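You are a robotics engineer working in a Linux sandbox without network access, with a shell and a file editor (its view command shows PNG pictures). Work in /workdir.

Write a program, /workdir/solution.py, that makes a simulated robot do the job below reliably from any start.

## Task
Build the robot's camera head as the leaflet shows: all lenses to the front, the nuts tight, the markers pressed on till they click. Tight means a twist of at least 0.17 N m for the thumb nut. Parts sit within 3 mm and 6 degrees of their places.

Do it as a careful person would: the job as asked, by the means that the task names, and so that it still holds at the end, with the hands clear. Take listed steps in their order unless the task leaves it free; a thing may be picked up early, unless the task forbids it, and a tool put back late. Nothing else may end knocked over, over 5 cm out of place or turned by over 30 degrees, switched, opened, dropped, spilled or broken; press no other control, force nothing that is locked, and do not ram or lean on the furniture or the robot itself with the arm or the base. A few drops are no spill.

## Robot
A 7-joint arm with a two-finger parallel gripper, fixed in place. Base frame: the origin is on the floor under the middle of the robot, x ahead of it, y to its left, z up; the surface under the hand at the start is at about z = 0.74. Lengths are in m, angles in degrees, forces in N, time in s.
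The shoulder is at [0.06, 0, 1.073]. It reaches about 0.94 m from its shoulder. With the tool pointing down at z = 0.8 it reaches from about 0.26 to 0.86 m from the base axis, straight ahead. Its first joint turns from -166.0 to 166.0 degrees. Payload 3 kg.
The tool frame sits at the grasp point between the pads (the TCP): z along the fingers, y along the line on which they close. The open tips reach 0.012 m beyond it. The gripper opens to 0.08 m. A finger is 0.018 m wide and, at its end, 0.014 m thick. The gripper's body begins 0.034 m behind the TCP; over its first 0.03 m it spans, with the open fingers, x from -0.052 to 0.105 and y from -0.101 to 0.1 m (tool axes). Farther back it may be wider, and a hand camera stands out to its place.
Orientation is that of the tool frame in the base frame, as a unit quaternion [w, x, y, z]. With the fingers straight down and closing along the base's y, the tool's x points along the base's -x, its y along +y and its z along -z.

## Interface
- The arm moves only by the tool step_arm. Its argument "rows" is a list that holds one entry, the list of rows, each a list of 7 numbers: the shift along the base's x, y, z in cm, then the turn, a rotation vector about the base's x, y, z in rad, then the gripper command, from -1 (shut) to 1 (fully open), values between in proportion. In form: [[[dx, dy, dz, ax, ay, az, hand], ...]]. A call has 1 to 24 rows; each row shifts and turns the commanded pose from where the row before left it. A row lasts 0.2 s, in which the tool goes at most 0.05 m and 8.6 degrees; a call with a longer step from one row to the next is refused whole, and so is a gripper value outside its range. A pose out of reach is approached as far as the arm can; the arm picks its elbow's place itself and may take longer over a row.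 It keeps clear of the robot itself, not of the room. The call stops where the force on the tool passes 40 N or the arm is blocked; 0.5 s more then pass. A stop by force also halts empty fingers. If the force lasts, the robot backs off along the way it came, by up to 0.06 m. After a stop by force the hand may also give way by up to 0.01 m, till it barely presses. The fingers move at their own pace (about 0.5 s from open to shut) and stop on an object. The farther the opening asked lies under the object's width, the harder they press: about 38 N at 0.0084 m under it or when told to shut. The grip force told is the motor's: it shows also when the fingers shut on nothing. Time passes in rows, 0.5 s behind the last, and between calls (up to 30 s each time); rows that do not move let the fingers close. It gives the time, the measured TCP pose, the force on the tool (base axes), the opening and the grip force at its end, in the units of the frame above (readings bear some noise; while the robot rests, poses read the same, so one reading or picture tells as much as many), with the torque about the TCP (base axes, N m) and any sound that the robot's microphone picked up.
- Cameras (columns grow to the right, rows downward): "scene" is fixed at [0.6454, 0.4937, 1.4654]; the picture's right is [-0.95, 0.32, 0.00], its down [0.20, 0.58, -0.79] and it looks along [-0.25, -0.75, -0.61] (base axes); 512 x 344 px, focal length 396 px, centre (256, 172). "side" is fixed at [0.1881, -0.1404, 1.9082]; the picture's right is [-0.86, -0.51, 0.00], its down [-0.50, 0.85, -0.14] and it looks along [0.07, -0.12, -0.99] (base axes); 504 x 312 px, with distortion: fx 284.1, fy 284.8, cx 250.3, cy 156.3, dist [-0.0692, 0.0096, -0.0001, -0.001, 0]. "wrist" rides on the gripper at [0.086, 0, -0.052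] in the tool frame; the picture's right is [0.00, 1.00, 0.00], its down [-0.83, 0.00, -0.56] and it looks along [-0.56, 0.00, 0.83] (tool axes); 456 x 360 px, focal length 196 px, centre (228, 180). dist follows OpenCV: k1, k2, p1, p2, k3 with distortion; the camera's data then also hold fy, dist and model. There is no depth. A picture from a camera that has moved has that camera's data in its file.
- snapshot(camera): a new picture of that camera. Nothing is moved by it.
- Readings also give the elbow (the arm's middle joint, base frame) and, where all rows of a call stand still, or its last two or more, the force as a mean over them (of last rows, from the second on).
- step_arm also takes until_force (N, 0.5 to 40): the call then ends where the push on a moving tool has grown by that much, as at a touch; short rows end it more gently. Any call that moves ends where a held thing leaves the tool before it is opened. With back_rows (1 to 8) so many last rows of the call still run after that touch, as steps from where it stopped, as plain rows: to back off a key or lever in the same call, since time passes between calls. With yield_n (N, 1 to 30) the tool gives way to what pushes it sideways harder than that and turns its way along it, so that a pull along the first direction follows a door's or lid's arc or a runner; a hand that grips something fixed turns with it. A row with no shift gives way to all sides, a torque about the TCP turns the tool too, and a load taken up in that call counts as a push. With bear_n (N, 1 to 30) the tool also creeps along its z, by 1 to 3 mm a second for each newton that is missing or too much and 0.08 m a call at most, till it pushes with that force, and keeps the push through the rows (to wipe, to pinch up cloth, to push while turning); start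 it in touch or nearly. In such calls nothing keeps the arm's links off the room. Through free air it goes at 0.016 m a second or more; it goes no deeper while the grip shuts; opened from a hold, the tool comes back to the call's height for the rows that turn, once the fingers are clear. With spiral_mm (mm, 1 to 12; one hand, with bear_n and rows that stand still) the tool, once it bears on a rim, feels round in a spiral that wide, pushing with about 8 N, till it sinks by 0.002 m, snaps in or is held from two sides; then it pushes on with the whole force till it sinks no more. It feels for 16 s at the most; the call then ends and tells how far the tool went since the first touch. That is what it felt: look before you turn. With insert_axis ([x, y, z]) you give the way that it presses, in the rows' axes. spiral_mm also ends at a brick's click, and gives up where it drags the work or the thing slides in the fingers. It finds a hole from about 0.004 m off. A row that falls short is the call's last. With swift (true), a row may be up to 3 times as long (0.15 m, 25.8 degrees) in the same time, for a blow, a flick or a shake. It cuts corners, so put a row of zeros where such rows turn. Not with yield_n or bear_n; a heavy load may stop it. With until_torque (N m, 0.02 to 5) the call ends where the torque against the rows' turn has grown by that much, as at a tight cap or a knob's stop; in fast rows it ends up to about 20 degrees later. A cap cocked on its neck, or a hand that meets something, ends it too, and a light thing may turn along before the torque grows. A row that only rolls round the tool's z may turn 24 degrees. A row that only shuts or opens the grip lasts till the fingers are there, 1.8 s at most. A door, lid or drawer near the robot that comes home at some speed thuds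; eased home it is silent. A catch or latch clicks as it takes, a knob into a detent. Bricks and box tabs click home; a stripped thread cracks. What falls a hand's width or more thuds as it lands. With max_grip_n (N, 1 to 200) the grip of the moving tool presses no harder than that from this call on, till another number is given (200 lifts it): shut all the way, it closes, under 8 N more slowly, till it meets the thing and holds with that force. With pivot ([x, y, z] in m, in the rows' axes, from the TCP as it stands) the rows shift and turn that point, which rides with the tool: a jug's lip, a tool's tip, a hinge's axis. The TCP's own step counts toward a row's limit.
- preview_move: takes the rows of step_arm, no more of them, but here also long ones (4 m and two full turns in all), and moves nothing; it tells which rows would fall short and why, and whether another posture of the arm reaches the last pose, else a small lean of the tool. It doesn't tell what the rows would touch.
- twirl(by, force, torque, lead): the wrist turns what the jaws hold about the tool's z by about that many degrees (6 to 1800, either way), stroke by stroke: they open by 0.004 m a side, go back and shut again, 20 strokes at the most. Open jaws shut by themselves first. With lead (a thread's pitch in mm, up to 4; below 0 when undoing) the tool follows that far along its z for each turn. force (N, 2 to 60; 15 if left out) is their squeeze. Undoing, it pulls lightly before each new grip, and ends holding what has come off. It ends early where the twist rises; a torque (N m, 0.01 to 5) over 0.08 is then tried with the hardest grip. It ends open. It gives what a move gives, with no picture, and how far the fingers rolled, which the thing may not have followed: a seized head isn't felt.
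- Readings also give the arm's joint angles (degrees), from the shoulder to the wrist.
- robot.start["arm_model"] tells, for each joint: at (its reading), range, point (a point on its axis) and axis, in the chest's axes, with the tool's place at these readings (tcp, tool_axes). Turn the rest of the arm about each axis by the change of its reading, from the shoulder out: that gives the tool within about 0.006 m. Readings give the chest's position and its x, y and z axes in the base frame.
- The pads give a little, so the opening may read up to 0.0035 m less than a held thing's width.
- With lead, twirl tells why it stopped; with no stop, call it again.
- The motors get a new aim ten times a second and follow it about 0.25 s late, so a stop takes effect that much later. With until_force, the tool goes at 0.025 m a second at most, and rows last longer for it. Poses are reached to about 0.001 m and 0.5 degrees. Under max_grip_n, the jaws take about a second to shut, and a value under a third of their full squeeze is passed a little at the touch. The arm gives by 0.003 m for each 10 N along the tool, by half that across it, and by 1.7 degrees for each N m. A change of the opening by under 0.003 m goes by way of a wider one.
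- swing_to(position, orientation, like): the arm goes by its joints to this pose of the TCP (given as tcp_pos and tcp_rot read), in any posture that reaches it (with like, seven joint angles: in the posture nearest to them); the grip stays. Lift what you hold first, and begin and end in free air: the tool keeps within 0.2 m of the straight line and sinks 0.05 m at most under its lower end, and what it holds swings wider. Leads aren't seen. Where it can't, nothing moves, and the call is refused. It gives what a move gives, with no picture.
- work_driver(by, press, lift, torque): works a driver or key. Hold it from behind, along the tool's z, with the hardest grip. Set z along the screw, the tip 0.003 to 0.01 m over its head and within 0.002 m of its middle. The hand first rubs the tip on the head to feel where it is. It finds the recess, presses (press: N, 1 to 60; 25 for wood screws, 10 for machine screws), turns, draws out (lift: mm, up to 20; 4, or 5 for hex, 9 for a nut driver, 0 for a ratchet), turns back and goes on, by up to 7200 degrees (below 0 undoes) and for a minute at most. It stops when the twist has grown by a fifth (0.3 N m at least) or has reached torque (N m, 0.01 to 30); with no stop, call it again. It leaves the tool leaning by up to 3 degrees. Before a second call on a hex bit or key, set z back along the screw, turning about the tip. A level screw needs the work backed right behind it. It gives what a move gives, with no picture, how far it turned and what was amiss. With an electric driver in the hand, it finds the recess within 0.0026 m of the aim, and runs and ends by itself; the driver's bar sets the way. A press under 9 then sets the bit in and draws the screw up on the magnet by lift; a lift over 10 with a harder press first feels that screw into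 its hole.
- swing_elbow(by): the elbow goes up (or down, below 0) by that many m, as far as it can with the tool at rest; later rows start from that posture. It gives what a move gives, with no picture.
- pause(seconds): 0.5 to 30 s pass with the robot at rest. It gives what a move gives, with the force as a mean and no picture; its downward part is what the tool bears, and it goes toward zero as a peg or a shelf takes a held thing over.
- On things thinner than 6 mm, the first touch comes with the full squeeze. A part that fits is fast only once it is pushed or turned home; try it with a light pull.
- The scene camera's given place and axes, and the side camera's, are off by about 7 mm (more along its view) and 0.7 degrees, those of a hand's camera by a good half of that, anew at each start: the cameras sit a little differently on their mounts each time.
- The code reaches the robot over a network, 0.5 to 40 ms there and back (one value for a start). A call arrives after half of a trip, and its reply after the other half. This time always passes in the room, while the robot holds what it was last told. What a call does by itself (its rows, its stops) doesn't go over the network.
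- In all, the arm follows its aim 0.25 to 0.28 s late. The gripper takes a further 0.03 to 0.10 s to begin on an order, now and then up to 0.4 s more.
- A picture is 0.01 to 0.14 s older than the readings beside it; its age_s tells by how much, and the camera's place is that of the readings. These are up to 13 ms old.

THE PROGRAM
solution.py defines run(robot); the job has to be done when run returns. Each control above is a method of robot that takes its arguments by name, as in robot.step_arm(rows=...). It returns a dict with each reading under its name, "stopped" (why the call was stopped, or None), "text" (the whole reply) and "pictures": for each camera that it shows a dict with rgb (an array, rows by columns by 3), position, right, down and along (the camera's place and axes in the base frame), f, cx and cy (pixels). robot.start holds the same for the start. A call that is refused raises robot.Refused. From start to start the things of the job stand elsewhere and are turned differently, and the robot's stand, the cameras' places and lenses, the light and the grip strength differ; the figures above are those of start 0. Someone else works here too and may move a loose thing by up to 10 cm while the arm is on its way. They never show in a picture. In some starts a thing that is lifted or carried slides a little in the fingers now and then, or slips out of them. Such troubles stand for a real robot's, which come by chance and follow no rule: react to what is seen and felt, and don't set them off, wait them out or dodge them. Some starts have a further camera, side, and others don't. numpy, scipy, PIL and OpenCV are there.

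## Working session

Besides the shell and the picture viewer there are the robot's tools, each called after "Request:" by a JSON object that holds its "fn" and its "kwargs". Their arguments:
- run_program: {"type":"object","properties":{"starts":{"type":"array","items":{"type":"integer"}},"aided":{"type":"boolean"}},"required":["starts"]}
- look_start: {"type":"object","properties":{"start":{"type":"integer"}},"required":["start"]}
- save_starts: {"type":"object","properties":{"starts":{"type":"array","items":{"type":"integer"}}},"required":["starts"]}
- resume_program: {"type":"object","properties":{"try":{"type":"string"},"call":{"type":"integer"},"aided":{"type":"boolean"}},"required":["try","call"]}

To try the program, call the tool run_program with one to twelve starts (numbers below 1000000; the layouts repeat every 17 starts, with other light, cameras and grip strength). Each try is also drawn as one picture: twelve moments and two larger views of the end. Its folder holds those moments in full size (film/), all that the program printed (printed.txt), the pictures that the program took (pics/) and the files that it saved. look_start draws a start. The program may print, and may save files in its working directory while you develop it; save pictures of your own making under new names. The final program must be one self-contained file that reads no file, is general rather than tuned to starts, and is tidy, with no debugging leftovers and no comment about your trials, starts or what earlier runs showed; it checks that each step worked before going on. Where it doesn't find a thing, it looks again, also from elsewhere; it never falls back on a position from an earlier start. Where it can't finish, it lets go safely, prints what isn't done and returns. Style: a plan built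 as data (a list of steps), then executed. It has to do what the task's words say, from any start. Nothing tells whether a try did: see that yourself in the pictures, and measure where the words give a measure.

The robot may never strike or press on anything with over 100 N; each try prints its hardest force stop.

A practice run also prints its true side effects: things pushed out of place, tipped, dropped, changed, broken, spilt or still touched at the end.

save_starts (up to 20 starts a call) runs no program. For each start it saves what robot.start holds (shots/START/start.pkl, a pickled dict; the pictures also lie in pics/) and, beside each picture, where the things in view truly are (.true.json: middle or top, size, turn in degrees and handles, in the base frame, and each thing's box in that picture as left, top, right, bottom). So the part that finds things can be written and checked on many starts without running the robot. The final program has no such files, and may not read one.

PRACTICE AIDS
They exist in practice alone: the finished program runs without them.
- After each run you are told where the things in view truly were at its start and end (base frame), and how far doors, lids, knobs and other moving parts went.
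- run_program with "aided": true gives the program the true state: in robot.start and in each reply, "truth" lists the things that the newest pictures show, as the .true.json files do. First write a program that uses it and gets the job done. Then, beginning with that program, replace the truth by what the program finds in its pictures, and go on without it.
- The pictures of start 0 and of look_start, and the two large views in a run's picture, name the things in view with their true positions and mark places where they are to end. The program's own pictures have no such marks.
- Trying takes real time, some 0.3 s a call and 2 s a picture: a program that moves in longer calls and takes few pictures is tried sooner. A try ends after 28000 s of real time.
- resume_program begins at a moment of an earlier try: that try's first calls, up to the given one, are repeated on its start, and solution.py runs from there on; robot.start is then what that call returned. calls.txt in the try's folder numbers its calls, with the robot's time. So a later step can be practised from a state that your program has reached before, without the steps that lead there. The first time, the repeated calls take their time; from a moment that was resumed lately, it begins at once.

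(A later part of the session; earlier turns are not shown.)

```bash
cd /workdir; cat src/g_eyes.py
```

```text
# ---------------------------------------------------------------- keeping track of the things

Sighting = namedtuple("Sighting", "quality kind pose evidence")
SURE, GOOD, CLEAR_LEAD = 0.3, 0.5, 15.0
ASKEW, ADRIFT = slack(20, 20, 3, 6, 6, 20), slack(10, 10, 10, 10, 10, 10)


@functools.cache
def rest_models(kind):
    return [kind.model] + [Model(moved(kind.model.solids, rest), 1.0) for rest in rests(kind)[1:]]


def table_places(view, height):
    """The spots of the table's top that the view shows."""
    tone = cv2.GaussianBlur(tones(view.raw), (0, 0), 1.5)
    places = view.on_level(np.stack(np.meshgrid(*map(np.arange, view.size)), -1), height)[..., :2]
    near = np.linalg.norm(places - SHOULDER[:2], axis=-1) < 1.1
    greenness = -tone[..., 1] - tone[..., 2]
    colour = np.median(tone[near & (greenness > np.percentile(greenness[near], 70))], axis=0)
    mask = near & (np.linalg.norm((tone - colour) * [0.2, 1, 1], axis=-1) < 0.09)
    mask = cv2.morphologyEx(mask.astype(np.uint8), cv2.MORPH_OPEN, np.ones((5, 5)))
    _, labels, stats, _ = cv2.connectedComponentsWithStats(mask)
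    areas = stats[1:, cv2.CC_STAT_AREA]
    return places[np.isin(labels, 1 + np.flatnonzero(areas > 0.04 * areas.max()))].astype(np.float32)


def within(kind, a, b, millimetres, degrees):
    """Whether two poses of a thing differ by less than so much."""
    middle = frame(kind.body)
    return bool(np.all(np.less(apart(kind.turned_like(a, b) @ middle, b @ middle), (millimetres, degrees))))


class Bench:
    """What the robot knows of the table and the things on it."""

    def __init__(self, arm):
        self.arm, self.things, self.shunned, self.table = arm, [], [], 0.74
        self.gain, self.correction, self.mounts = np.ones(3), np.eye(4), []
        self.outline = np.zeros((0, 2), np.float32)

    def all(self, kind):
        return [thing for thing in self.things if thing.kind is kind]

    def present(self, *without):
        """The things whose places are known."""
        return [thing for thing in self.things if not thing.lost and thing not in without]

    # ---- the table

    def learn_table(self, views):
        hull = cv2.convexHull(np.vstack([self.outline] + [table_places(view, self.table) for view in views]))
        self.outline = cv2.approxPolyDP(hull, 0.01, True)[:, 0]

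    def inside_table(self, points):
        """How far the points are from the table's edge, below zero beyond it."""
        sides = ConvexHull(self.outline).equations
        return -(points[..., :2] @ sides[:, :2].T + sides[:, 2]).max(-1)

    def walls(self):
        """Points up the table's edges, but for the one at the robot: a wall may stand there."""
        corners = cv2.boxPoints(cv2.minAreaRect(self.outline))
        edges = sorted((np.linspace(a, b, 40) for a, b in zip(corners, np.roll(corners, 1, axis=0))),
                       key=lambda edge: radius(edge.mean(0)))
        return np.array([(x, y, self.table + z) for x, y in np.vstack(edges[1:]) for z in np.arange(0, 0.6, 0.05)])

    def room(self, *without):
        standing = [thing for thing in self.present(*without) if thing.host is not self.arm]
        return Room([apply(thing.pose, thing.kind.skin) for thing in standing] + [self.walls()], self.table, self.shunned)

    def tallest(self):
        """The height under which all but the leaflet stays, whether its place is known or not."""
        return max([self.table + STUD_TOP * MM] + [apply(thing.pose, thing.kind.model.corners)[:, 2].max() for thing in self.present()
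                                                   if thing.kind is not LEAFLET and thing.host is not self.arm])

    def free_spots(self, thing):
        """Some places in easy reach where there is room for the thing and the hand, the best first."""
        spots = np.array([polar(r, bearing, self.table) for r in np.arange(0.4, 0.7, 0.03) for bearing in range(-110, 111, 3)])
        used = np.vstack([self.room(thing).points, *(pose[:3, 3] for pose in self.shunned)])
        clear = np.minimum(cKDTree(used[:, :2]).query(spots[:, :2])[0], 1.5 * self.inside_table(spots))
        clear -= thing.kind.model.radius
        worth = np.minimum(clear, 0.1) - 0.04 * np.linalg.norm(spots - thing.middle, axis=1)
        worth -= 0.15 * np.abs([radius(spot) - 0.52 for spot in spots])
        chosen = []
        for index in np.argsort(-worth):
            if clear[index] > 0.02 and all(np.linalg.norm(spots[index] - other) > 0.07 for other in chosen):
                chosen.append(spots[index])
        return chosen[:8]

    def free_shifts(self, thing):
        """Short shifts that keep the thing on the table, those first that take it farthest from all else."""
        skin, others = apply(thing.pose, thing.kind.skin), self.room(thing).points
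        others = cKDTree(others[others[:, 2] > skin[:, 2].min() + 2 * MM])
        shifts = [30 * MM * turn("z", bearing)[:3, 0] for bearing in range(0, 360, 15)]
        return sorted((shift for shift in shifts if self.inside_table(thing.middle + shift) > 0.03),
                      key=lambda shift: -sum(others.query(skin + share * shift)[0].min() for share in (0.2, 0.5, 1)))

    # ---- the hand's camera

    def look(self):
        """Takes a picture. The camera's place is told more steadily than the tool's, which is therefore mended by it."""
        arm = self.arm
        view = View(arm.robot.snapshot(camera="wrist")["pictures"]["wrist"])
        self.mounts.append(inverse(view.told) @ arm.pose)
        arm.pose = rigid(view.told @ np.mean(self.mounts, axis=0))
        view.blockers = [(hand_in_view(round(arm.width)), arm.pose)]
        return view.balanced(self.gain, self.correction)

    def learn_colours(self, views):
        """Takes the table's known colour as the measure of the camera's cast."""
        pixels = np.vstack([view.raw[:220:4, ::4].reshape(-1, 3) for view in views])
        greenness = -tones(pixels)[:, 1:].sum(1)
        self.gain = np.array(COLOURS["table"]) / np.median(pixels[greenness > np.percentile(greenness, 60)], axis=0)

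    def balanced(self, views):
        return [view.balanced(self.gain, self.correction) for view in views]

    def calibrate(self, base, near, far, height=None):
        """Learns from views of the base how the camera sits on the hand. Tells whether that worked."""
        def solve(pose, views, spans):
            free = slack(20, 20, 10 * (height is None), yaw=10)
            return fit(BASE.model, pose, self.balanced(views), free, spans, mount=slack(4, 4, 4, 0.6, 0.6, 0.6))

        start = base.pose if height is None else on_floor(BASE, base.pose, height)
        best = max((solve(start @ alike, near, (10, 7, 5, 3, 2, 1.5, 1)) for alike in BASE.lookalikes),
                   key=lambda result: result.support)
        if best.support < 0.65:
            return False
        self.correction = best.correction
        far = [view for view in self.balanced(far) if fit(BASE.model, best.pose, [view], slack(), (2,)).support > 0.4]
        best = solve(best.pose, near + far, (3, 2, 1.5, 1, 1))
        self.correction, self.table = best.correction, best.pose[2, 3]
        base.put(best.pose)
        return True

    # ---- weighing a guess. The thing, where given, is the known one that the guess stands for.

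    def others(self, pose, thing):
        """The kinds and poses of all else. Where the thing bears others, they have moved along with it."""
        whole = thing.root if thing and thing.kind.big else None
        return [(other.kind, pose @ inverse(thing.pose) @ other.pose if other.root is whole else other.pose)
                for other in self.present(thing)]

    def match(self, kind, pose, views, thing=None, free=FLAT, spans=(6, 3, 1.5, 1), pivot=None, most=400):
        """Fits a thing to the views from a guess. Tells how good the match is and how much speaks for it."""
        middle = apply(pose, kind.model.middle)
        sights = [(view.eye, middle + 0.08 * unit(middle - view.eye)) for view in views]
        others = [(other.model, place) for other, place in self.others(pose, thing) if any(
            distance_to_line(apply(place, other.model.middle), *sight) < kind.model.radius + other.model.radius for sight in sights)]
        if kind.round and pivot is None:
            free = free * np.r_[1, 1, 1, np.abs(pose[:3, 2]) < 0.95]
        result = fit(kind.model, pose, views, free, spans, others, pivot, most=most)
        quality = result.support * likeness(kind.model, result.pose, views, others) * min(1, result.length / 30)
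        return Sighting(quality, kind, kind.turned_like(result.pose, pose), result.length * (result.support - 0.45))

    def taken(self, kind, pose, thing=None):
        """Whether the place is off the table, or filled by something that is known."""
        points = apply(pose, kind.skin[::max(1, len(kind.skin) // 200)])
        for other, place in self.others(pose, thing):
            local, corners = apply(inverse(place), points), other.model.corners
            filled = ((local > corners.min(0) - MM) & (local < corners.max(0) + MM)).all(1)
            if filled.any() and other.ledge and not (kind.big and thing is None):
                filled = other.model.contains(local, MM)
            if filled.mean() > 0.25:
                return True
        return self.inside_table(points.mean(0)) < 0

    def grounded(self, kind, pose):
        """The pose, raised or lowered till a small part stands on the table or on the big thing that lies there."""
        if kind.big:
            return pose
        over = apply(pose, kind.body) * [1, 1, 0] + 2 * UP
        rays = unit(np.array([(x, y, -250) for x in (-1, 1) for y in (-1, 1)]))
        runs = [thing.kind.model.cast(apply(inverse(thing.pose), over), rays @ thing.pose[:3, :3])[0]
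                for thing in self.present() if thing.kind.ledge]
        return on_floor(kind, pose, max([self.table] + [2 - np.sort(run)[2] for run in runs]))

    def strays(self, thing, views, middle, half):
        """Sightings round a point, at any height and angle, in which the thing explains what nothing else does."""
        def on_table(view, pixels):
            return self.inside_table(view.on_level(pixels, self.table)) > 0.01

        kind, others, poses = thing.kind, [(other.kind.model, other.pose) for other in self.present(thing)], []
        for pose in rummage(kind.model, [Surprise(view, others, on_table) for view in views], middle, half, self.table):
            if not any(within(kind, pose, better, 5, 15) for better in poses):
                poses.append(pose)
        found = [self.match(kind, pose, views, thing, ADRIFT) for pose in poses[:6]]
        return [sighting for sighting in found if not self.taken(kind, sighting.pose, thing)]

    def ways(self, thing, views, free):
        """How well each of the ways in which the thing might lie there fits the views, the best first."""
        kind, sightings, found = thing.kind, [], []
        poses = [thing.pose @ alike for alike in kind.lookalikes]
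        if thing.tumbled:
            spot = spot_under(kind, thing.pose)
            poses += [self.grounded(kind, spot @ turn("z", yaw) @ rest)
                      for rest in rests(kind) for yaw in range(0, 360, 90) if not kind.big]
            sightings = self.strays(thing, views, thing.middle, 0.04) if len(views) > 1 else []
        sightings += [self.match(kind, pose, views, thing, free) for pose in poses]
        for sighting in sorted(sightings, key=lambda way: -way.evidence):
            if not any(within(kind, sighting.pose, better.pose, 8, 25) for better in found):
                found.append(sighting)
        return found

    # ---- searching

    def evidence(self, views, middle, half, floor):
        """The evidence over a level, open to a search but for what is off the table or behind the leaflet."""
        evidence = Evidence(views, middle, half, floor, 4 * MM, LEVELS)
        evidence.open = self.inside_table(evidence.places) > 0
        for leaflet in self.all(LEAFLET):
            local = (evidence.places - leaflet.pose[:2, 3]) @ leaflet.pose[:2, :2]
            evidence.open &= (np.abs(local[:, 0]) > 0.21) | (local[:, 1] < 0)
        return evidence

    def floors(self, views, middle, half, ledges):
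        """The evidence over the table round a point, and over such ledges there."""
        near = [thing for thing in self.present() if thing.kind in ledges
                and np.linalg.norm((thing.middle - middle)[:2]) < half + thing.kind.model.radius]
        return [self.evidence(views, middle, half, self.table)] + [
            self.evidence(views, thing.middle, thing.kind.model.radius + 0.02, thing.pose[2, 3] + thing.kind.ledge * MM)
            for thing in near]

    def sightings(self, kind, floors, views, thing=None, tumbled=False):
        """The free places at which the views may show such a thing, the likeliest first."""
        found, highest = [], np.inf if tumbled or kind.big else self.table + (TRAY_TOP + 1) * MM
        for number, evidence in itertools.product(range(len(rests(kind)) if tumbled else 1), floors):
            rest, model = rests(kind)[number], rest_models(kind)[number]
            step = 3 if kind is LEAFLET else 6 if model.radius > 0.05 else 15
            turns = range(0, kind.period if abs(rest[2, 2]) > 0.5 else 360, step)
            poses = (self.grounded(kind, spot @ rest) for _, spot in search(model, evidence, turns, 24))
            poses = (pose for pose in poses if pose[2, 3] < highest and not self.taken(kind, pose, thing))
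            for pose in itertools.islice(poses, 3 if kind.big or number else 9):
                near = nearest_views(views, kind.model, pose, 4)
                matches = [self.match(kind, pose @ alike, near, thing, spans=(5, 3, 1.5), most=120)
                           for alike in kind.lookalikes[:1 if number else None] if near]
                found += sorted(matches, key=lambda sighting: sighting.evidence)[-1:]
        return sorted((sighting for sighting in found if not self.taken(kind, sighting.pose, thing)),
                      key=lambda sighting: -sighting.quality)

    def find(self, thing, views, middle, half):
        """The places round a point at which the views may show this thing, the likeliest first."""
        if thing.kind.big:
            heights = {thing.pose[2, 3]} | ({self.table, self.table + RAILS * MM} if thing.kind is TOP_PLATE else set())
            floors = [self.evidence(views, middle, half + thing.kind.model.radius, height) for height in heights]
        else:
            floors = self.floors(views, middle, half, (TRAY, STAND, BASE, TOP_PLATE) if thing.tumbled else (TRAY,))
        return self.sightings(thing.kind, floors, views, thing, thing.tumbled and not thing.kind.big)

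    def take_stock(self, wanted, views, least=SURE, tumbled=False):
        """Adds the wanted things that are still missing, the big ones first. Returns the kinds that it can't find."""
        def missing():
            return list(Counter(wanted) - Counter(thing.kind for thing in self.things))

        def admit(kinds, floors):
            found = [sighting for kind in kinds for sighting in self.sightings(kind, floors, views, tumbled=tumbled)]
            for quality, kind, pose, _ in sorted(found, key=lambda sighting: -sighting.quality):
                if quality > least and kind in missing() and not self.taken(kind, pose):
                    self.things.append(Thing(kind, pose, tumbled and not kind.big))

        if LEAFLET in missing():
            admit([LEAFLET], [Evidence(views, SHOULDER, 1.1, self.table, 6 * MM, [0])])
        low, high = self.outline.min(0), self.outline.max(0)
        table = self.evidence(views, (low + high) / 2, (high - low).max() / 2 + 0.05, self.table)
        admit([kind for kind in missing() if kind.big and kind is not LEAFLET], [table])
        trays = [self.evidence(views, tray.middle, 0.13, self.table + TRAY_TOP * MM) for tray in self.all(TRAY)]
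        admit([kind for kind in missing() if not kind.big], [table, *trays])
        return missing()

    def follow(self, thing, view):
        """Finds the thing anew in the view. Tells whether it was still about in its place."""
        kind, before = thing.kind, thing.pose
        best = self.match(kind, before, [view], thing, spans=(8, 4, 2, 1.5, 1))
        if best.quality < GOOD:
            best = max([best, *self.find(thing, [view], thing.middle, 0.14)], key=lambda sighting: sighting.quality)
        if best.quality < SURE:
            thing.lost = True
            raise Mishap(f"the {kind.name} is not where it was")
        thing.shift(kind.turned_like(best.pose, before))
        stayed = within(kind, thing.pose, before, 4, 6)
        thing.examined &= stayed
        return stayed

    def review(self, views, fallen):
        """Finds out whether a fallen part has shifted or toppled its loose neighbours."""
        for thing in self.present(fallen):
            if thing.host is None and not thing.kind.big and np.linalg.norm(thing.middle - fallen.middle) < 0.15:
                seen = self.match(thing.kind, thing.pose, views, thing)
                if seen.quality > GOOD and seen.evidence > CLEAR_LEAD:
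                    thing.shift(seen.pose)
                elif seen.quality < SURE and seen.evidence < -CLEAR_LEAD:
                    thing.come_loose(thing.pose, lost=True)

    def notice(self, view, thing):
        """Follows a loose part that has come to lie next to the thing. Tells whether there is one."""
        loose = [other for other in self.things if other.host is None and not other.kind.big and other is not thing
                 and np.linalg.norm(other.middle - thing.middle) < 0.22]
        floors = self.floors([view], thing.middle, 0.1, ())
        for kind in dict.fromkeys(other.kind for other in loose):
            for quality, _, pose, evidence in self.sightings(kind, floors, [view])[:1]:
                gone = [other for other in loose if other.kind is kind and self.match(kind, other.pose, [view], other).quality < SURE]
                if quality > GOOD and evidence > CLEAR_LEAD and gone:
                    other = min(gone, key=lambda other: apart(other.pose, pose)[0])
                    other.put(pose)
                    other.examined = other.lost = False
                    return True
        return False
```

```bash
cd /workdir; cat src/b_parts.py src/e_arm.py
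```

```text
# ---------------------------------------------------------------- the parts
# Sizes in mm. Each part's origin lies under the middle of its body, and its front faces -y.

COLOURS = {
    "table": (108, 128, 111), "metal": (175, 175, 172), "white": (220, 220, 212), "ball": (165, 165, 165),
    "dark": (42, 42, 42), "foot": (64, 64, 65), "steel": (92, 93, 90), "teal": (42, 84, 90),
    "blue": (56, 85, 150), "orange": (205, 110, 56), "red": (115, 42, 30), "yellow": (165, 136, 44),
    "brass": (148, 112, 38), "bore": (48, 20, 12), "green": (58, 102, 70), "hand": (140, 142, 142),
}
PAINT = {name: index for index, name in enumerate(COLOURS)}
FORWARD = turn("x", 90)
STUDS = [(-108, -32), (-108, 32), (108, -32), (108, 32)]
TRAY_PINS = [(x, y) for x in (-69, -23, 23, 69) for y in (-24, 24)]
DECK, STUD_TOP, SPACER_HEIGHT, PLATE, RAILS, TRAY_TOP = 46.0, 105.0, 42.0, 6.0, 20.0, 8.0


def pocket(x, y, width, depth, floor, paint):
    """Four low walls round a place of the given inner size."""
    a, b, wall, z = width / 2, depth / 2, 2.3, (floor, floor + 4.8)
    return [box((x - a - wall, x + a + wall), (y + s * b, y + s * (b + wall))[::s], z, paint) for s in (-1, 1)] + \
           [box((x + s * a, x + s * (a + wall))[::s], (y - b - wall, y + b + wall), z, paint) for s in (-1, 1)]


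def sheet(outline, z, paint):
    """A flat piece whose top catches the light while its sides stay dim."""
    return [prism(outline, (z[1] - 0.3, z[1]), paint), prism(outline, (z[0], z[1] - 0.3), "steel", traced=False)]


def rectangle(a, b):
    return [(-a, -b), (a, -b), (a, b), (-a, b)]


def hole(radius, x, y, z, paint):
    return rod(radius, (z - 0.1, z + 0.02), paint, at(x, y), 16)


def base_solids():
    solids = sheet(rectangle(119.6, 44.55), (DECK - 6, DECK), "metal")
    solids += [rod(73.65, (0, 14.9), "foot", sides=40), rod(25, (14.9, DECK - 6), "foot", traced=False),
               box((-94.7, 94.7), (-47.85, -44.55), (29.2, DECK - 0.1), "teal")]
    for x, width in ((-62, 32.2), (0, 38.2), (62, 32.2)):
        solids += pocket(x, -16, width, 36.2, DECK, "dark")
    solids += [rod(3, (DECK, STUD_TOP - 2), "steel", at(x, y), 12, traced=False) for x, y in STUDS]
    return solids + [rod(2.5, (DECK, DECK + 10), "steel", at(x, 28), 12, traced=False) for x in (-47, 47)]


def top_plate_solids():
    solids = sheet(rectangle(90, 27), (0, PLATE), "metal")
    for s in (-1, 1):
        end = [(s * x, k * y) for x, y in ((78, 27), (94, 44), (120, 44)) for k in (-1, 1)]
        solids += sheet(end, (0, PLATE), "metal") + pocket(s * 84, 0, 23.7, 23.7, PLATE, "dark")
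    solids += pocket(0, -11, 111.7, 25.7, PLATE, "teal")
    return solids + [rod(3, (PLATE, PLATE + 10), "steel", at(x, 18), 12, traced=False) for x in (-54, -18, 18, 54)]


def stand_solids():
    rails = [box((x - 5, x + 5), (-41, 41), (4, RAILS), "metal", traced=False) for x in (-60, 60)]
    return rails + [box((-72, 72), (-45, 45), (0, 4), "metal", traced=False)]


def tray_solids():
    pins = [rod(3, (TRAY_TOP, TRAY_TOP + 10), "steel", at(x, y), 12, traced=False) for x, y in TRAY_PINS]
    return sheet(rectangle(91.5, 44.3), (0, TRAY_TOP), "white") + pins


def leaflet_solids():
    prop = [(x, y, z) for x in (-210, 210) for y, z in ((10, 0), (170, 0), (140, 235))]
    face = moved([box((-210, 210), (0, 297), (-2, 0), "white")], turn("x", 60))
    return face + [Solid(np.array(prop) * MM, "steel", False)]


def board_solids():
    chips = [box((x - 6.7, x + 6.7), (-6.7, 6.7), (3, 6), "dark") for x in (-29.4, 29.4)]
    holes = [hole(3, x, 0, 3, "table") for x in (-47, 47)]
    heat_sink = sheet(rectangle(16, 11), (3, 22), "metal")
    return [box((-54.8, 54.8), (-12.7, 12.7), (0, 3), "green")] + heat_sink + chips + holes


def blue_camera_solids():
    axis = at(z=18.3) @ FORWARD
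    lens = [rod(9, (16.9, 22), "dark", axis), rod(10.6, (22, 38.8), "dark", axis)]
    return [box((-14.85, 14.85), (-16.9, 16.9), (0, 32.3), "blue", 2)] + lens


def orange_camera_solids():
    return [box((-17.85, 17.85), (-16.7, 16.7), (0, 34.3), "orange", 2.5), rod(11, (16.7, 24.6), "dark", at(z=19) @ FORWARD)]


def lamp_solids():
    return [box((-11, 11), (-11, 11), (0, 30.2), "yellow", 2), rod(9.1, (11, 14), "metal", at(z=18.9) @ FORWARD)]


def spacer_solids():
    return [rod(7.3, (0, SPACER_HEIGHT), "red"), rod(3.4, (-0.02, SPACER_HEIGHT + 0.02), "bore", sides=16)]


def nut_solids():
    return [rod(12.3, (5.7, 15.1), "brass"), rod(7, (0, 5.7), "brass"), rod(3, (-0.02, 15.12), "bore", sides=16)]


def sensor_solids():
    lenses = [rod(r, (11.8, 11.9), "dark", at(x, 0, 15.3) @ FORWARD) for x, r in ((-36.5, 5.1), (8.2, 3.4), (36.5, 5.1))]
    window = box((-51, 51), (-11.8, -11.7), (8, 23), "steel", traced=False)
    return [box((-54.7, 54.7), (-11.7, 11.7), (0, 26.6), "dark", 3), window] + lenses


def marker_solids(height):
    return [rod(7.3, (0, 17.2), "dark"), rod(2.8, (17.2, height - 8), "dark", sides=12), ball(9.5, height, "ball")]


@functools.cache
def hand_in_view(opening):
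    """The fingers and the palm's edge as the hand's camera sees them, in tool axes."""
    half = opening / 2
    sections = [(9, 0, 14, 12), (9, 0, 17, -6), (10.5, 4, 26, -28), (10.5, 4, 26, -36)]
    fingers = [Solid(np.array([(k * x, s * (half + y), z) for x, *ys, z in sections for k in (-1, 1) for y in ys]) * MM,
                     "hand", False) for s in (-1, 1)]
    return Model(fingers + [box((-21, 21), (-100, 100), (-50, -35), "hand", traced=False)])


# A grip closes along an axis through a middle. That middle lies at one of the spots on the pads: (x, z) in tool axes.
Grip = namedtuple("Grip", "middle axis width spots cost")
PAD_CORNERS = [(-4, 7), (4, 7), (-6, 9), (6, 9)]


def deep(*depths):
    return [(0, depth) for depth in depths]


class Kind:
    """A sort of thing: its shape and how it may be gripped.

    After a turn by the period it is the same; after a turn by alike only a close look tells the difference."""

    def __init__(self, name, solids, grips=(), period=360, alike=360, reversible=False, ledge=None, pitch=3.0):
        self.name, self.grips, self.period, self.ledge = name, grips, period, ledge
        self.model = Model(solids, pitch / 2 * MM)
        self.skin = skin(solids, pitch * MM)
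        self.body = (solids[0].points.min(0) + solids[0].points.max(0)) / 2
        self.round, self.big = period < 90, self.model.radius > 0.08
        ends = [np.eye(4)] + [frame(2 * self.body) @ turn("x", 180)] * reversible
        self.turns = np.array([end @ turn("z", angle) for end in ends for angle in range(0, 360, period)])
        self.lookalikes = [turn("z", angle) for angle in range(0, 360, alike)]

    def turned_like(self, pose, other):
        """The same thing in the same place, its axes as near as they can be to those of another pose."""
        pose = max(pose @ self.turns, key=lambda same: (same * other)[:3, :3].sum())
        between = inverse(pose) @ other
        spin = np.degrees(np.arctan2(between[1, 0] - between[0, 1], between[0, 0] + between[1, 1]))
        return pose @ turn("z", spin * self.round)


ROUND = 15
BASE = Kind("base", base_solids(), alike=180, ledge=DECK)
STAND = Kind("stand", stand_solids(), period=180, ledge=RAILS)
PLATE_ON_STAND = Kind("top plate", moved(top_plate_solids(), at(z=RAILS)) + stand_solids(), alike=180)
TRAY = Kind("tray", tray_solids(), period=180, ledge=TRAY_TOP)
LEAFLET = Kind("leaflet", leaflet_solids(), pitch=10.0)
BLUE_CAMERA = Kind("blue camera", blue_camera_solids(), [
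    Grip((0, -3, 23), "x", 30, deep(5, 2), 0), Grip((0, -11, 18), "y", 56, deep(7, 3), 4),
    Grip((0, -3, 16), "z", 32, deep(10, 6), 0), Grip((0, 0, 12), "x", 30, deep(10, 6), 4)])
ORANGE_CAMERA = Kind("orange camera", orange_camera_solids(), [
    Grip((0, 0, 25), "x", 36, deep(4, 1), 0), Grip((0, -4, 19), "y", 42, deep(7, 3), 4),
    Grip((0, 0, 17), "z", 34, deep(10, 6), 0), Grip((0, 0, 13), "x", 36, deep(10, 6), 4)], alike=90)
LAMP = Kind("lamp", lamp_solids(), [
    Grip((0, 0, 22), "x", 22, deep(5, 2, 8), 0), Grip((0, -1.5, 21), "y", 25, deep(5, 2, 8), 1),
    Grip((0, 0, 15), "z", 30, deep(8, 5), 0), Grip((0, 0, 10), "x", 22, deep(5, 8), 4)], alike=90)
BOARD = Kind("circuit board", board_solids(), [
    Grip((0, 0, 16), "x", 32, deep(6, 8), 0), Grip((0, 0, 16), "y", 22, deep(4, 6, 8), 1),
    Grip((0, 0, 18.5), "x", 32, deep(8) + PAD_CORNERS, 4), Grip((0, 0, 11), "z", 22, deep(8), 4)], period=180)
SPACER = Kind("spacer", spacer_solids(), [
    Grip((0, 0, 33), "x", 15, deep(3) + PAD_CORNERS, 0), Grip((0, 0, 21), "x", 15, deep(6, 9), 2),
    Grip((0, 0, 21), "z", 42, deep(7, 9), 2)], period=ROUND, reversible=True)
TOP_PLATE = Kind("top plate", top_plate_solids(), [
    Grip((x, 0, 3), "y", 54, deep(depth), cost + abs(x) / 3) for x in (0, -20, 20, -40, 40)
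    for depth, cost in ((5, 0), (10.5, 15))] + [Grip((0, 18, 13), "x", 42, deep(8), 40)], alike=180, ledge=PLATE)
NUT = Kind("thumb nut", nut_solids(), [
    Grip((0, 0, 10), "x", 24, deep(5.5, 8.5) + PAD_CORNERS, 0), Grip((0, 0, 8.5), "x", 24, PAD_CORNERS, 2),
    Grip((0, 0, 7.5), "z", 15, deep(6), 2)], period=ROUND)
SHORT_MARKER, LONG_MARKER = (
    Kind(name, marker_solids(height), [Grip((0, 0, height), "x", 19, deep(0, 3, 6) + PAD_CORNERS[:2], 0)], period=ROUND)
    for name, height in (("short marker", 36.3), ("long marker", 62.4)))
SENSOR = Kind("depth sensor", sensor_solids(), [
    Grip((x, 0, 18), "y", 24, deep(6, 11), abs(x) / 5) for x in (2, 34, -38)] + [
    Grip((x, 0, 13.3), axis, width, deep(3, 7), abs(x) / 6) for x in (-38, 0, 38) for axis, width in (("y", 24), ("z", 27))],
    alike=180)


# ---------------------------------------------------------------- the arm

DOWN = np.diag([-1.0, 1.0, -1.0, 1.0])
SHOULDER = np.array([0.06, 0.0, 1.073])
MAST = np.array([-0.165, 0.175])
UPPER_ARM, FOREARM, ELBOW_OFFSET, WRIST_OFFSET, HAND_LENGTH = 316.0, 384.0, 82.5, 88.0, 207.0
JOINTS = [("z", at()), ("y", at()), ("z", at(ELBOW_OFFSET, 0, UPPER_ARM)), ("y", at(-ELBOW_OFFSET, 0, FOREARM)),
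          ("z", at()), ("y", at(-WRIST_OFFSET)), ("z", at(z=HAND_LENGTH))]
LOWEST, HIGHEST = np.array([[-155, -92, -155, 34, -60, -8, -198], [155, 92, 155, 171, 60, 165, 108]])
MIDRANGE = (LOWEST + HIGHEST) / 2
WRIST_SWINGS = np.array([0] + [s * a for a in (3, 6, 10, 15, 20, 26, 33, 41, 50, 60) for s in (-1, 1)])
FULL_OPENING, SHUT = 80.0, 1.0
EYE = np.array([86.0, 0.0, -52.0])


def azimuth(point):
    return np.degrees(np.arctan2(point[1] - SHOULDER[1], point[0] - SHOULDER[0]))


def radius(point):
    return np.hypot(*(point[:2] - SHOULDER[:2]))


def polar(r, degrees, z):
    return np.r_[SHOULDER[:2] + r * turn("z", degrees)[:2, 0], z]


def tool_pose(position, yaw, lean=0.0):
    """Fingers down; the camera looks along the yaw, and a lean tips the fingers that way."""
    return shifted(turn("z", yaw) @ DOWN @ turn("y", -lean), position)


def reached(joints):
    """The pose of the tool at these joint angles."""
    pose = frame(SHOULDER)
    for (axis, link), angle in zip(JOINTS, joints):
        pose = pose @ turn(axis, angle) @ link
    return pose


def postures(pose):
    """Joint angles that reach the pose, one row for each of several ways that the wrist may point, and their costs."""
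    flange = pose[:3, 3] - HAND_LENGTH * MM * pose[:3, 2] - SHOULDER
    sideways = np.array([-flange[1], flange[0], 0])
    across = sideways @ pose[:3, :3]
    j7 = np.arctan2(across[0], across[1]) + np.radians(WRIST_SWINGS)
    hand = pose[:3, :3] @ spins("z", -j7)
    wrist = flange + WRIST_OFFSET * MM * hand[:, :, 0]
    upper, fore = np.hypot(UPPER_ARM, ELBOW_OFFSET) * MM, np.hypot(FOREARM, ELBOW_OFFSET) * MM
    stretch = ((wrist ** 2).sum(1) - upper ** 2 - fore ** 2) / (2 * upper * fore)
    j4 = np.arccos(stretch.clip(-1, 1)) + np.arctan2(ELBOW_OFFSET, UPPER_ARM) + np.arctan2(ELBOW_OFFSET, FOREARM)
    under = MM * (ELBOW_OFFSET * (np.cos(j4) - 1) - UPPER_ARM * np.sin(j4))
    along = MM * (ELBOW_OFFSET * np.sin(j4) + UPPER_ARM * np.cos(j4) + FOREARM)
    x, y, z = (wrist[:, None] @ hand)[:, 0].T
    j5 = np.arcsin((-y / under).clip(-1, 1))
    j6 = np.arctan2(under * np.cos(j5), along) - np.arctan2(x, z)
    arm = hand @ spins("y", -j6) @ spins("z", -j5) @ spins("y", -j4)
    side = np.where(arm[:, 2, 0] < 0, 1, -1)
    j1 = np.arctan2(side * arm[:, 1, 2], side * arm[:, 0, 2])
    j2, j3 = side * np.arccos(arm[:, 2, 2].clip(-1, 1)), np.arctan2(side * arm[:, 2, 1], -side * arm[:, 2, 0])
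    joints = wrap(np.degrees([j1, j2, j3, j4, j5, j6, j7]).T - MIDRANGE) + MIDRANGE
    good = (arm[:, :, 1] @ sideways > 0) & (stretch < 1) & ((LOWEST < joints) & (joints < HIGHEST)).all(1)

    if good.any():
        elbow = arm @ (MM * np.array([ELBOW_OFFSET, 0, UPPER_ARM]))
        bulge = wrist + 75 * MM * hand[:, :, 1]
        bones = np.array([0 * elbow, elbow, bulge, flange + 0 * elbow, pose[:3, 3] - SHOULDER + 0 * elbow])[..., :2]
        spine = SHOULDER[:2] + bones[:-1] + np.multiply.outer(np.arange(6) / 5, bones[1:] - bones[:-1])
        good &= ((spine - MAST) ** 2).sum(-1).min((0, 1)) > 0.11 ** 2
    cost = (joints[:, 4] / 25) ** 2 + (arm[:, 2, 1] / 0.35) ** 2 + (joints[:, 2] / 45) ** 2
    return joints, np.where(good, cost, np.inf)


def posture(pose):
    """The easiest joint angles that reach the pose with room to spare, and how strained they are: or None and infinity."""
    joints, costs = postures(pose)
    best = costs.argmin()
    return joints[best] if costs[best] < np.inf else None, costs[best]


def blend(a, b, share):
    """The pose on the straight way from a to b."""
    rotation = Rotation.from_rotvec(share * rotation_between(a, b)).as_matrix() @ a[:3, :3]
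    return frame(a[:3, 3] + share * (b[:3, 3] - a[:3, 3]), rotation)


def straight(a, b, step=30 * MM):
    count = max(np.linalg.norm(b[:3, 3] - a[:3, 3]) / step, np.linalg.norm(rotation_between(a, b)) / 0.1, 1)
    count = int(np.ceil(count))
    return [blend(a, b, (k + 1) / count) for k in range(count)]


def apart(a, b):
    """The distance in mm and the angle in degrees between two poses."""
    return np.linalg.norm(a[:3, 3] - b[:3, 3]) / MM, np.degrees(np.linalg.norm(rotation_between(a, b)))


class Arm:
    """Moves the tool and keeps its latest readings."""

    def __init__(self, robot):
        self.robot, self.opening, self.clicked = robot, FULL_OPENING, False
        self.read(robot.start)

    def read(self, reply):
        """Takes in a reply. The arm then aims at where it stands."""
        self.reply = reply
        self.aim = self.pose = frame(reply["tcp_pos"], Rotation.from_quat(np.roll(reply["tcp_rot"], -1)).as_matrix())

    @property
    def joints(self):
        return np.array(self.reply["joint angles"], float)

    @property
    def width(self):
        return self.reply["gripper_width"] / MM

    @property
    def empty(self):
        return self.opening == 0 and self.width < 3

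    def call(self, control, **arguments):
        """Runs one of the robot's controls and listens for a marker that snaps on or pops off."""
        self.read(getattr(self.robot, control)(**arguments))
        for sound in re.findall("snap|pop", str(self.reply.get("heard", ""))):
            self.clicked = sound == "snap"
        if self.empty:
            raise Mishap("the fingers have shut on nothing")
        return self.reply

    def follow(self, poses, **options):
        """Goes through the poses, one a row. Tells whether it got through without a stop."""
        hand = float(np.clip(2 * self.opening / FULL_OPENING - 1, -1, 1))
        for first in range(0, len(poses), 24):
            part = poses[first:first + 24]
            rows = [[*(100 * (b[:3, 3] - a[:3, 3])).tolist(), *rotation_between(a, b).tolist(), hand]
                    for a, b in itertools.pairwise([self.aim, *part])]
            if self.call("step_arm", rows=[rows], **options)["stopped"]:
                return False
            self.aim = part[-1]
        return True

    def move(self, pose, step=30 * MM, **options):
        """Goes straight to the pose from where the readings say that the tool is."""
        self.aim = self.pose
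        return self.follow(straight(self.aim, pose, step), **options)

    def bear(self, force, **options):
        """Presses straight down with this force."""
        self.follow([self.aim] * 8, bear_n=force, insert_axis=[0, 0, -1], **options)
        self.aim = self.pose

    def swing(self, joints):
        """Goes to this posture by the joints. Tells whether the robot found a way."""
        pose = reached(joints)
        orientation = np.roll(Rotation.from_matrix(pose[:3, :3]).as_quat(), 1)
        try:
            self.call("swing_to", position=pose[:3, 3].tolist(), orientation=orientation.tolist(), like=joints.tolist())
        except self.robot.Refused:
            return False
        if self.reply["stopped"]:
            raise Mishap("the arm was stopped in a swing")
        return True

    def grip(self, opening, **options):
        self.opening = opening
        self.follow([self.aim], **options)
```

```bash
cd /workdir; cat src/a_geometry.py; cat dev/t47.py dev/x4.py dev/build.py dev/rl.py
```

```text
import contextlib
import functools
import itertools
import re
from collections import Counter, namedtuple

import cv2
import numpy as np
from scipy.spatial import ConvexHull, cKDTree
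from scipy.spatial.transform import Rotation

MM = 0.001
UP = np.array([0.0, 0.0, 1.0])


class Mishap(Exception):
    """Something did not go as planned."""


# ---------------------------------------------------------------- frames

def frame(position=(0, 0, 0), rotation=np.eye(3)):
    pose = np.eye(4)
    pose[:3, :3], pose[:3, 3] = rotation, position
    return pose


def turn(axis, degrees):
    """The frame that is turned about its x, y or z axis."""
    c, s = np.cos(np.radians(degrees)), np.sin(np.radians(degrees))
    i, j = {"x": (1, 2), "y": (2, 0), "z": (0, 1)}[axis]
    pose = np.eye(4)
    pose[i, i], pose[i, j], pose[j, i], pose[j, j] = c, -s, s, c
    return pose


def spins(axis, radians):
    """A stack of rotation matrices about the y or the z axis."""
    i, j = {"y": (2, 0), "z": (0, 1)}[axis]
    stack = np.tile(np.eye(3), (len(radians), 1, 1))
    stack[:, i, i] = stack[:, j, j] = np.cos(radians)
    stack[:, j, i], stack[:, i, j] = np.sin(radians), -np.sin(radians)
    return stack


def at(x=0.0, y=0.0, z=0.0):
    """The frame that is shifted by so many mm."""
    return frame(np.array([x, y, z]) * MM)


def twist(six):
    """The frame that is shifted by the first three numbers and turned by the last three."""
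    return frame(six[:3], cv2.Rodrigues(np.array(six[3:], float))[0])


def rigid(pose):
    """The nearest true frame."""
    return frame(pose[:3, 3], Rotation.from_matrix(pose[:3, :3]).as_matrix())


def inverse(pose):
    return frame(-pose[:3, :3].T @ pose[:3, 3], pose[:3, :3].T)


def apply(pose, points):
    return points @ pose[:3, :3].T + pose[:3, 3]


def shifted(pose, by):
    return frame(pose[:3, 3] + by, pose[:3, :3])


def rotation_between(a, b):
    """The rotation vector, in base axes, that turns frame a into frame b."""
    return Rotation.from_matrix(b[:3, :3] @ a[:3, :3].T).as_rotvec()


def unit(v):
    return v / np.maximum(np.linalg.norm(v, axis=-1, keepdims=True), 1e-12)


def angle_between(a, b):
    return np.degrees(np.arccos(np.clip(unit(a) @ unit(b), -1, 1)))


def distance_to_line(point, a, b):
    """The distance from the point to the stretch between a and b."""
    share = np.clip((point - a) @ (b - a) / ((b - a) @ (b - a)), 0, 1)
    return np.linalg.norm(a + share * (b - a) - point)


def heading(pose):
    return np.degrees(np.arctan2(pose[1, 0], pose[0, 0]))


def wrap(degrees):
    return (degrees + 180) % 360 - 180


# ---------------------------------------------------------------- shapes

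Solid = namedtuple("Solid", "points paint traced")


def box(x, y, z, paint, bevel=0.0, traced=True):
    """A box over the given ranges in mm, its edges rounded by the bevel."""
    low, high = np.array([x, y, z], float).T
    signs = np.array(list(itertools.product((-1, 1), repeat=3)))
    core = (low + high) / 2 + signs * ((high - low) / 2 - bevel)
    outward = unit(np.array(list(itertools.product((0, 1), repeat=3))[1:], float))
    points = core[:, None] + bevel * signs[:, None] * outward
    return Solid(np.unique(points.reshape(-1, 3), axis=0) * MM, paint, traced)


def lathe(profile, paint, where=np.eye(4), sides=20, traced=True):
    """A solid of revolution from (radius, height) pairs in mm."""
    a = np.arange(sides) * 2 * np.pi / sides
    mean = 2 / (1 + np.cos(np.pi / sides))
    points = [(mean * r * np.cos(t), mean * r * np.sin(t), z) for r, z in profile for t in a]
    return Solid(apply(where, np.array(points) * MM), paint, traced)


def rod(radius, z, paint, where=np.eye(4), sides=20, traced=True):
    return lathe([(radius, z[0]), (radius, z[1])], paint, where, sides, traced)


def ball(radius, z, paint, where=np.eye(4)):
    a = np.radians(np.arange(-81, 82, 18))
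    return lathe(list(zip(1.006 * radius * np.cos(a), z + 1.006 * radius * np.sin(a))), paint, where)


def prism(outline, z, paint, traced=True):
    return Solid(np.array([(x, y, h) for x, y in outline for h in z]) * MM, paint, traced)


def moved(solids, pose):
    return [solid._replace(points=apply(pose, solid.points)) for solid in solids]


def skin(solids, pitch):
    """Points all over the solids, about a pitch apart."""
    patches = []
    for solid in solids:
        for a, b, c in solid.points[ConvexHull(solid.points).simplices]:
            n = int(np.ceil(np.linalg.norm([a - b, b - c, c - a], axis=1).max() / pitch))
            i, j = np.triu_indices(n + 1)
            patches.append(a + np.outer(j, b - a) / n + np.outer(i, c - b) / n)
    points = np.vstack([solid.points for solid in solids] + patches)
    return points[np.unique((points / pitch).round(), axis=0, return_index=True)[1]]


class Model:
    """A thing made of painted convex solids."""

    def __init__(self, solids, spacing=1.5 * MM):
        self.solids = solids
        planes, self.first, edges = [], [], []
        for index, solid in enumerate(solids):
            hull = ConvexHull(solid.points)
            self.first.append(sum(map(len, planes)))
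            planes.append(np.unique(hull.equations.round(7) + 0.0, axis=0))
            if solid.traced:
                edges += self._edges(hull, index, spacing)
        self.planes = np.vstack(planes)
        self.paints = np.array([PAINT[s.paint] for s in solids])
        self.corners = np.vstack([s.points for s in solids])
        self.middle = (self.corners.min(0) + self.corners.max(0)) / 2
        self.radius = np.linalg.norm(self.corners - self.middle, axis=1).max()
        self.edges = np.array(edges).reshape(-1, 14)

    @staticmethod
    def _edges(hull, index, spacing):
        """Rows of point, direction, the normals of both faces, length and solid."""
        rows = []
        for face, (corners, neighbours) in enumerate(zip(hull.simplices, hull.neighbors)):
            for k, other in enumerate(neighbours):
                n, m = hull.equations[face, :3], hull.equations[other, :3]
                if other > face and n @ m < 0.99999:
                    a, b = hull.points[np.delete(corners, k)]
                    length = np.linalg.norm(b - a)
                    count = max(1, round(length / spacing))
                    rows += [(*(a + (b - a) * (i + 0.5) / count), *((b - a) / length), *n, *m,
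                              length / count, index) for i in range(count)]
        return rows

    def cast(self, origin, rays):
        """How far each ray runs till it meets the model, and the solid that it meets."""
        reach, which = np.full(len(rays), np.inf), np.zeros(len(rays), int)
        offset = self.middle - origin
        near = np.flatnonzero(offset @ offset - (rays @ offset) ** 2 < self.radius ** 2)
        if len(near):
            slope = (self.planes[:, :3] @ rays[near].T).astype(np.float32)
            slope[slope == 0] = 1e-12
            run = (-(self.planes[:, :3] @ origin + self.planes[:, 3])).astype(np.float32)[:, None] / slope
            enter = np.maximum.reduceat(np.where(slope < 0, run, -np.inf), self.first)
            leave = np.minimum.reduceat(np.where(slope > 0, run, np.inf), self.first)
            enter[(enter > leave) | (enter < 0)] = np.inf
            reach[near], which[near] = enter.min(0), enter.argmin(0)
        return reach, which

    def contains(self, points, depth):
        """Which of the points lie at least so deep in a solid."""
        outside = self.planes[:, :3] @ points.T + self.planes[:, 3:]
        return (np.maximum.reduceat(outside, self.first) < -depth).any(0)

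    def outline(self, eye):
        """The edge samples that bound a solid as seen from the eye, with the way out of it."""
        sight = eye - self.edges[:, :3]
        a, b = (sight * self.edges[:, 6:9]).sum(1), (sight * self.edges[:, 9:12]).sum(1)
        rows = self.edges[a * b < 0]
        outward = unit(np.cross(rows[:, 3:6], eye - rows[:, :3]))
        outward *= np.sign((outward * (rows[:, 6:9] + rows[:, 9:12])).sum(1))[:, None]
        return rows[:, :3], rows[:, 3:6], outward, rows[:, 12], rows[:, 13].astype(int)
exec(open('dev/fl.py').read())
P=pickle.load(open('/tmp/sens.pkl','rb'))
def tryit(b,t,seat,tilt=np.eye(4)):
    t0=time.process_time(); r=plan_next(t.kind,t.pose,seat@tilt,b.room(t),b.free_spots(t)) if t.kind is not SENSOR else NO_ROUTE; t1=time.process_time(); kind=t.kind
    home=[(apply(seat, kind.body) - apply(t.pose, kind.body)) * [1, 1, 0]] * within(kind, t.pose, seat, 10, 20)
    for sh in (home,b.free_shifts(t)):
        p=plan_push(kind,t.pose,sh,b.room(t))
        if p.cost<np.inf: break
    print('route %.0f %.0fs'%(r.cost,t1-t0),'push %.0f %.1fs'%(p.cost,time.process_time()-t1),sh is home,p.cost<np.inf and (ps(inverse(seat)@p.start),((inverse(seat)@p.end-inverse(seat)@p.start)[:3,3]*1e3).round(1)),flush=True); return p
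for R in ('026_start12','026_start4','026_start9'):
    b=bench_of(state(R,28,'step')); plate,=b.all(TOP_PLATE); S,=b.all(SENSOR)
    for Q in (P,at(-4,-11,8.6)@turn('y',2.6)):
        S.come_loose(plate.pose@Q); tryit(b,S,plate.pose@PLAN[28].seat,PLAN[28].tilt)
b=bench_of(state('028_start0',112)); base,=b.all(BASE); t=[t for t in b.things if t.tumbled][0]
for k in range(3):
    p=tryit(b,t,base.pose@PLAN[8].seat)
    d=(p.end-p.start)[:3,3]; t.put(shifted(t.pose,d-4*MM*unit(d))); print(apply(inverse(base.pose),t.middle)*1e3)

# stress: let things fall on the way; no tightening
_R=np.random.default_rng(int(_time.time()*1000)%2**31); _D={'n':Counter()}
_P={'circuit board':1.,'top plate':1.,'depth sensor':.5}; _PDEF=.2
_cross=Worker.cross
def _c(w,path,boxes,room):
    t=w.held
    if t and not t.tumbled and _R.random()<_P.get(t.kind.name,_PDEF) and not _D.get(id(t)):
        _D[id(t)]=1; arm=w.arm; arm.aim=arm.pose
        rise=straight(arm.pose,reached(path[0]),15*MM); way=[p for a,b in itertools.pairwise([rise[-1],*map(reached,path[::4])]) for p in straight(a,b,45*MM)]
        k=_R.integers(len(rise)) if _R.random()<.3 else len(rise)+_R.integers(max(1,len(way)))
        P=rise+way; arm.follow(P[:k]) if k else None
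        arm.opening=arm.width+8; arm.follow(P[k:k+2] or [arm.aim]); _log('DEVDROP',t.kind.name,_ps(t.pose),'row',k,'of',len(rise),len(P))
        arm.follow([arm.aim]*2); arm.grip(0); raise Mishap('dev: still held')
    _D[id(t)]=1
    _cross(w,path,boxes,room)
Worker.cross=_c
def _t(w,step): w.fitted(step)[0].steps.append(step.name)
Worker.tighten=_t
"""build.py final | dev [stop_step] [extra.py] | resume RUN step_NN|look_NNN [stop_step] [extra.py]"""
import sys,glob,pickle,base64,zlib
src=''.join(open(f).read() for f in sorted(glob.glob('/workdir/src/*.py')))
a=sys.argv[1:]
extra=''.join(open(x).read() for x in a if x.endswith('.py')); a=[x for x in a if not x.endswith('.py')]
if a[0]!='final':
    src+=open('/workdir/dev/trace.py').read()
    if a[0]=='dev' and len(a)>1: src+='\n_S["stop"]=%d\n'%int(a[1])
    if a[0]=='resume':
        s=pickle.load(open('/workdir/runs/%s/%s.pkl'%(a[1],a[2]),'rb')); s.pop('png',0); s.pop('truth',0)
        src+='\n_S["resume"]=_pk.loads(_zl.decompress(_b64.b64decode(%r)))\n_S["stop"]=%d\nBench.learn_table_=Bench.learn_table\nBench.learn_table=lambda b,v:b.learn_table_(v) if v else None\n'%(base64.b64encode(zlib.compress(pickle.dumps(s))).decode(),int(a[3]) if len(a)>3 else 99)
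        src=src.replace('[View(robot.start["pictures"]["scene"])]','[]')
        print('resume at call',s['calls'])
    src+=extra
open('/workdir/solution.py','w').write(src); compile(src,'solution.py','exec'); print(len(src.split('\n')),'lines')
"""offline access to traced runs"""
exec(open('dev/lib.py').read())
import types,os
KINDS={k:v for k,v in globals().items() if isinstance(v,Kind)}
def state(run,n,what='look'): return pickle.load(open('runs/%s/%s_%0*d.pkl'%(run,what,3 if what=='look' else 2,n),'rb'))
def bench_of(s):
    b=Bench(types.SimpleNamespace(pose=s['tool'],width=s['width'])); b.table,b.gain,b.correction,b.outline=s['table'],s['gain'],s['correction'],s['outline'].reshape(-1,2)
    b.things=[Thing(KINDS[k],p) for k,p,_,_ in s['things']]
    for t,(k,p,h,flags) in zip(b.things,s['things']):
        if isinstance(flags,dict): t.__dict__.update(flags)
        if h is not None: t.put(p,b.arm if h=='arm' else b.things[h])
    return b
def look(run,n,cal=None):
    s=state(run,n); cal=cal or s; T=s['told']
    d=dict(rgb=cv2.imdecode(s['png'],1),position=T[:3,3],right=T[:3,0],down=T[:3,1],along=T[:3,2],f=s['focal'][0],cx=s['centre'][0]+.5,cy=s['centre'][1]+.5)
    v=View(d).balanced(cal["gain"],cal["correction"]); v.blockers=[(hand_in_view(round(s["width"])),s["tool"])]; v.number=n; v.tool=s['tool']; return v
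def show(run,ns,kinds=None,s=2,cols=3,out='v/a.png',nxt=0):
    ims=[]
    for n in ns:
        v=look(run,n); b=bench_of(state(run,n+nxt)); im=cv2.resize(v.rgb.clip(0,255).astype('u1')[...,::-1],None,fx=s,fy=s,interpolation=cv2.INTER_CUBIC)
        for t in b.things:
            if t.kind is LEAFLET or (kinds is not None and t.kind not in kinds): continue
            o=visible_outline(v,t.kind.model,t.pose,b.neighbours(t.kind,t.pose,[t]),most=600)
            for q in v.project(apply(t.pose,o.points)): cv2.circle(im,tuple(np.round((q+.5)*s*8-4).astype(int)),4,(0,255,255),-1,shift=3)
        cv2.putText(im,str(n),(5,22),0,.8,(0,0,255),2); ims.append(im)
    ims+=[ims[0]*0]*(-len(ims)%cols); cv2.imwrite(out,np.vstack([np.hstack(ims[i:i+cols]) for i in range(0,len(ims),cols)]))
```

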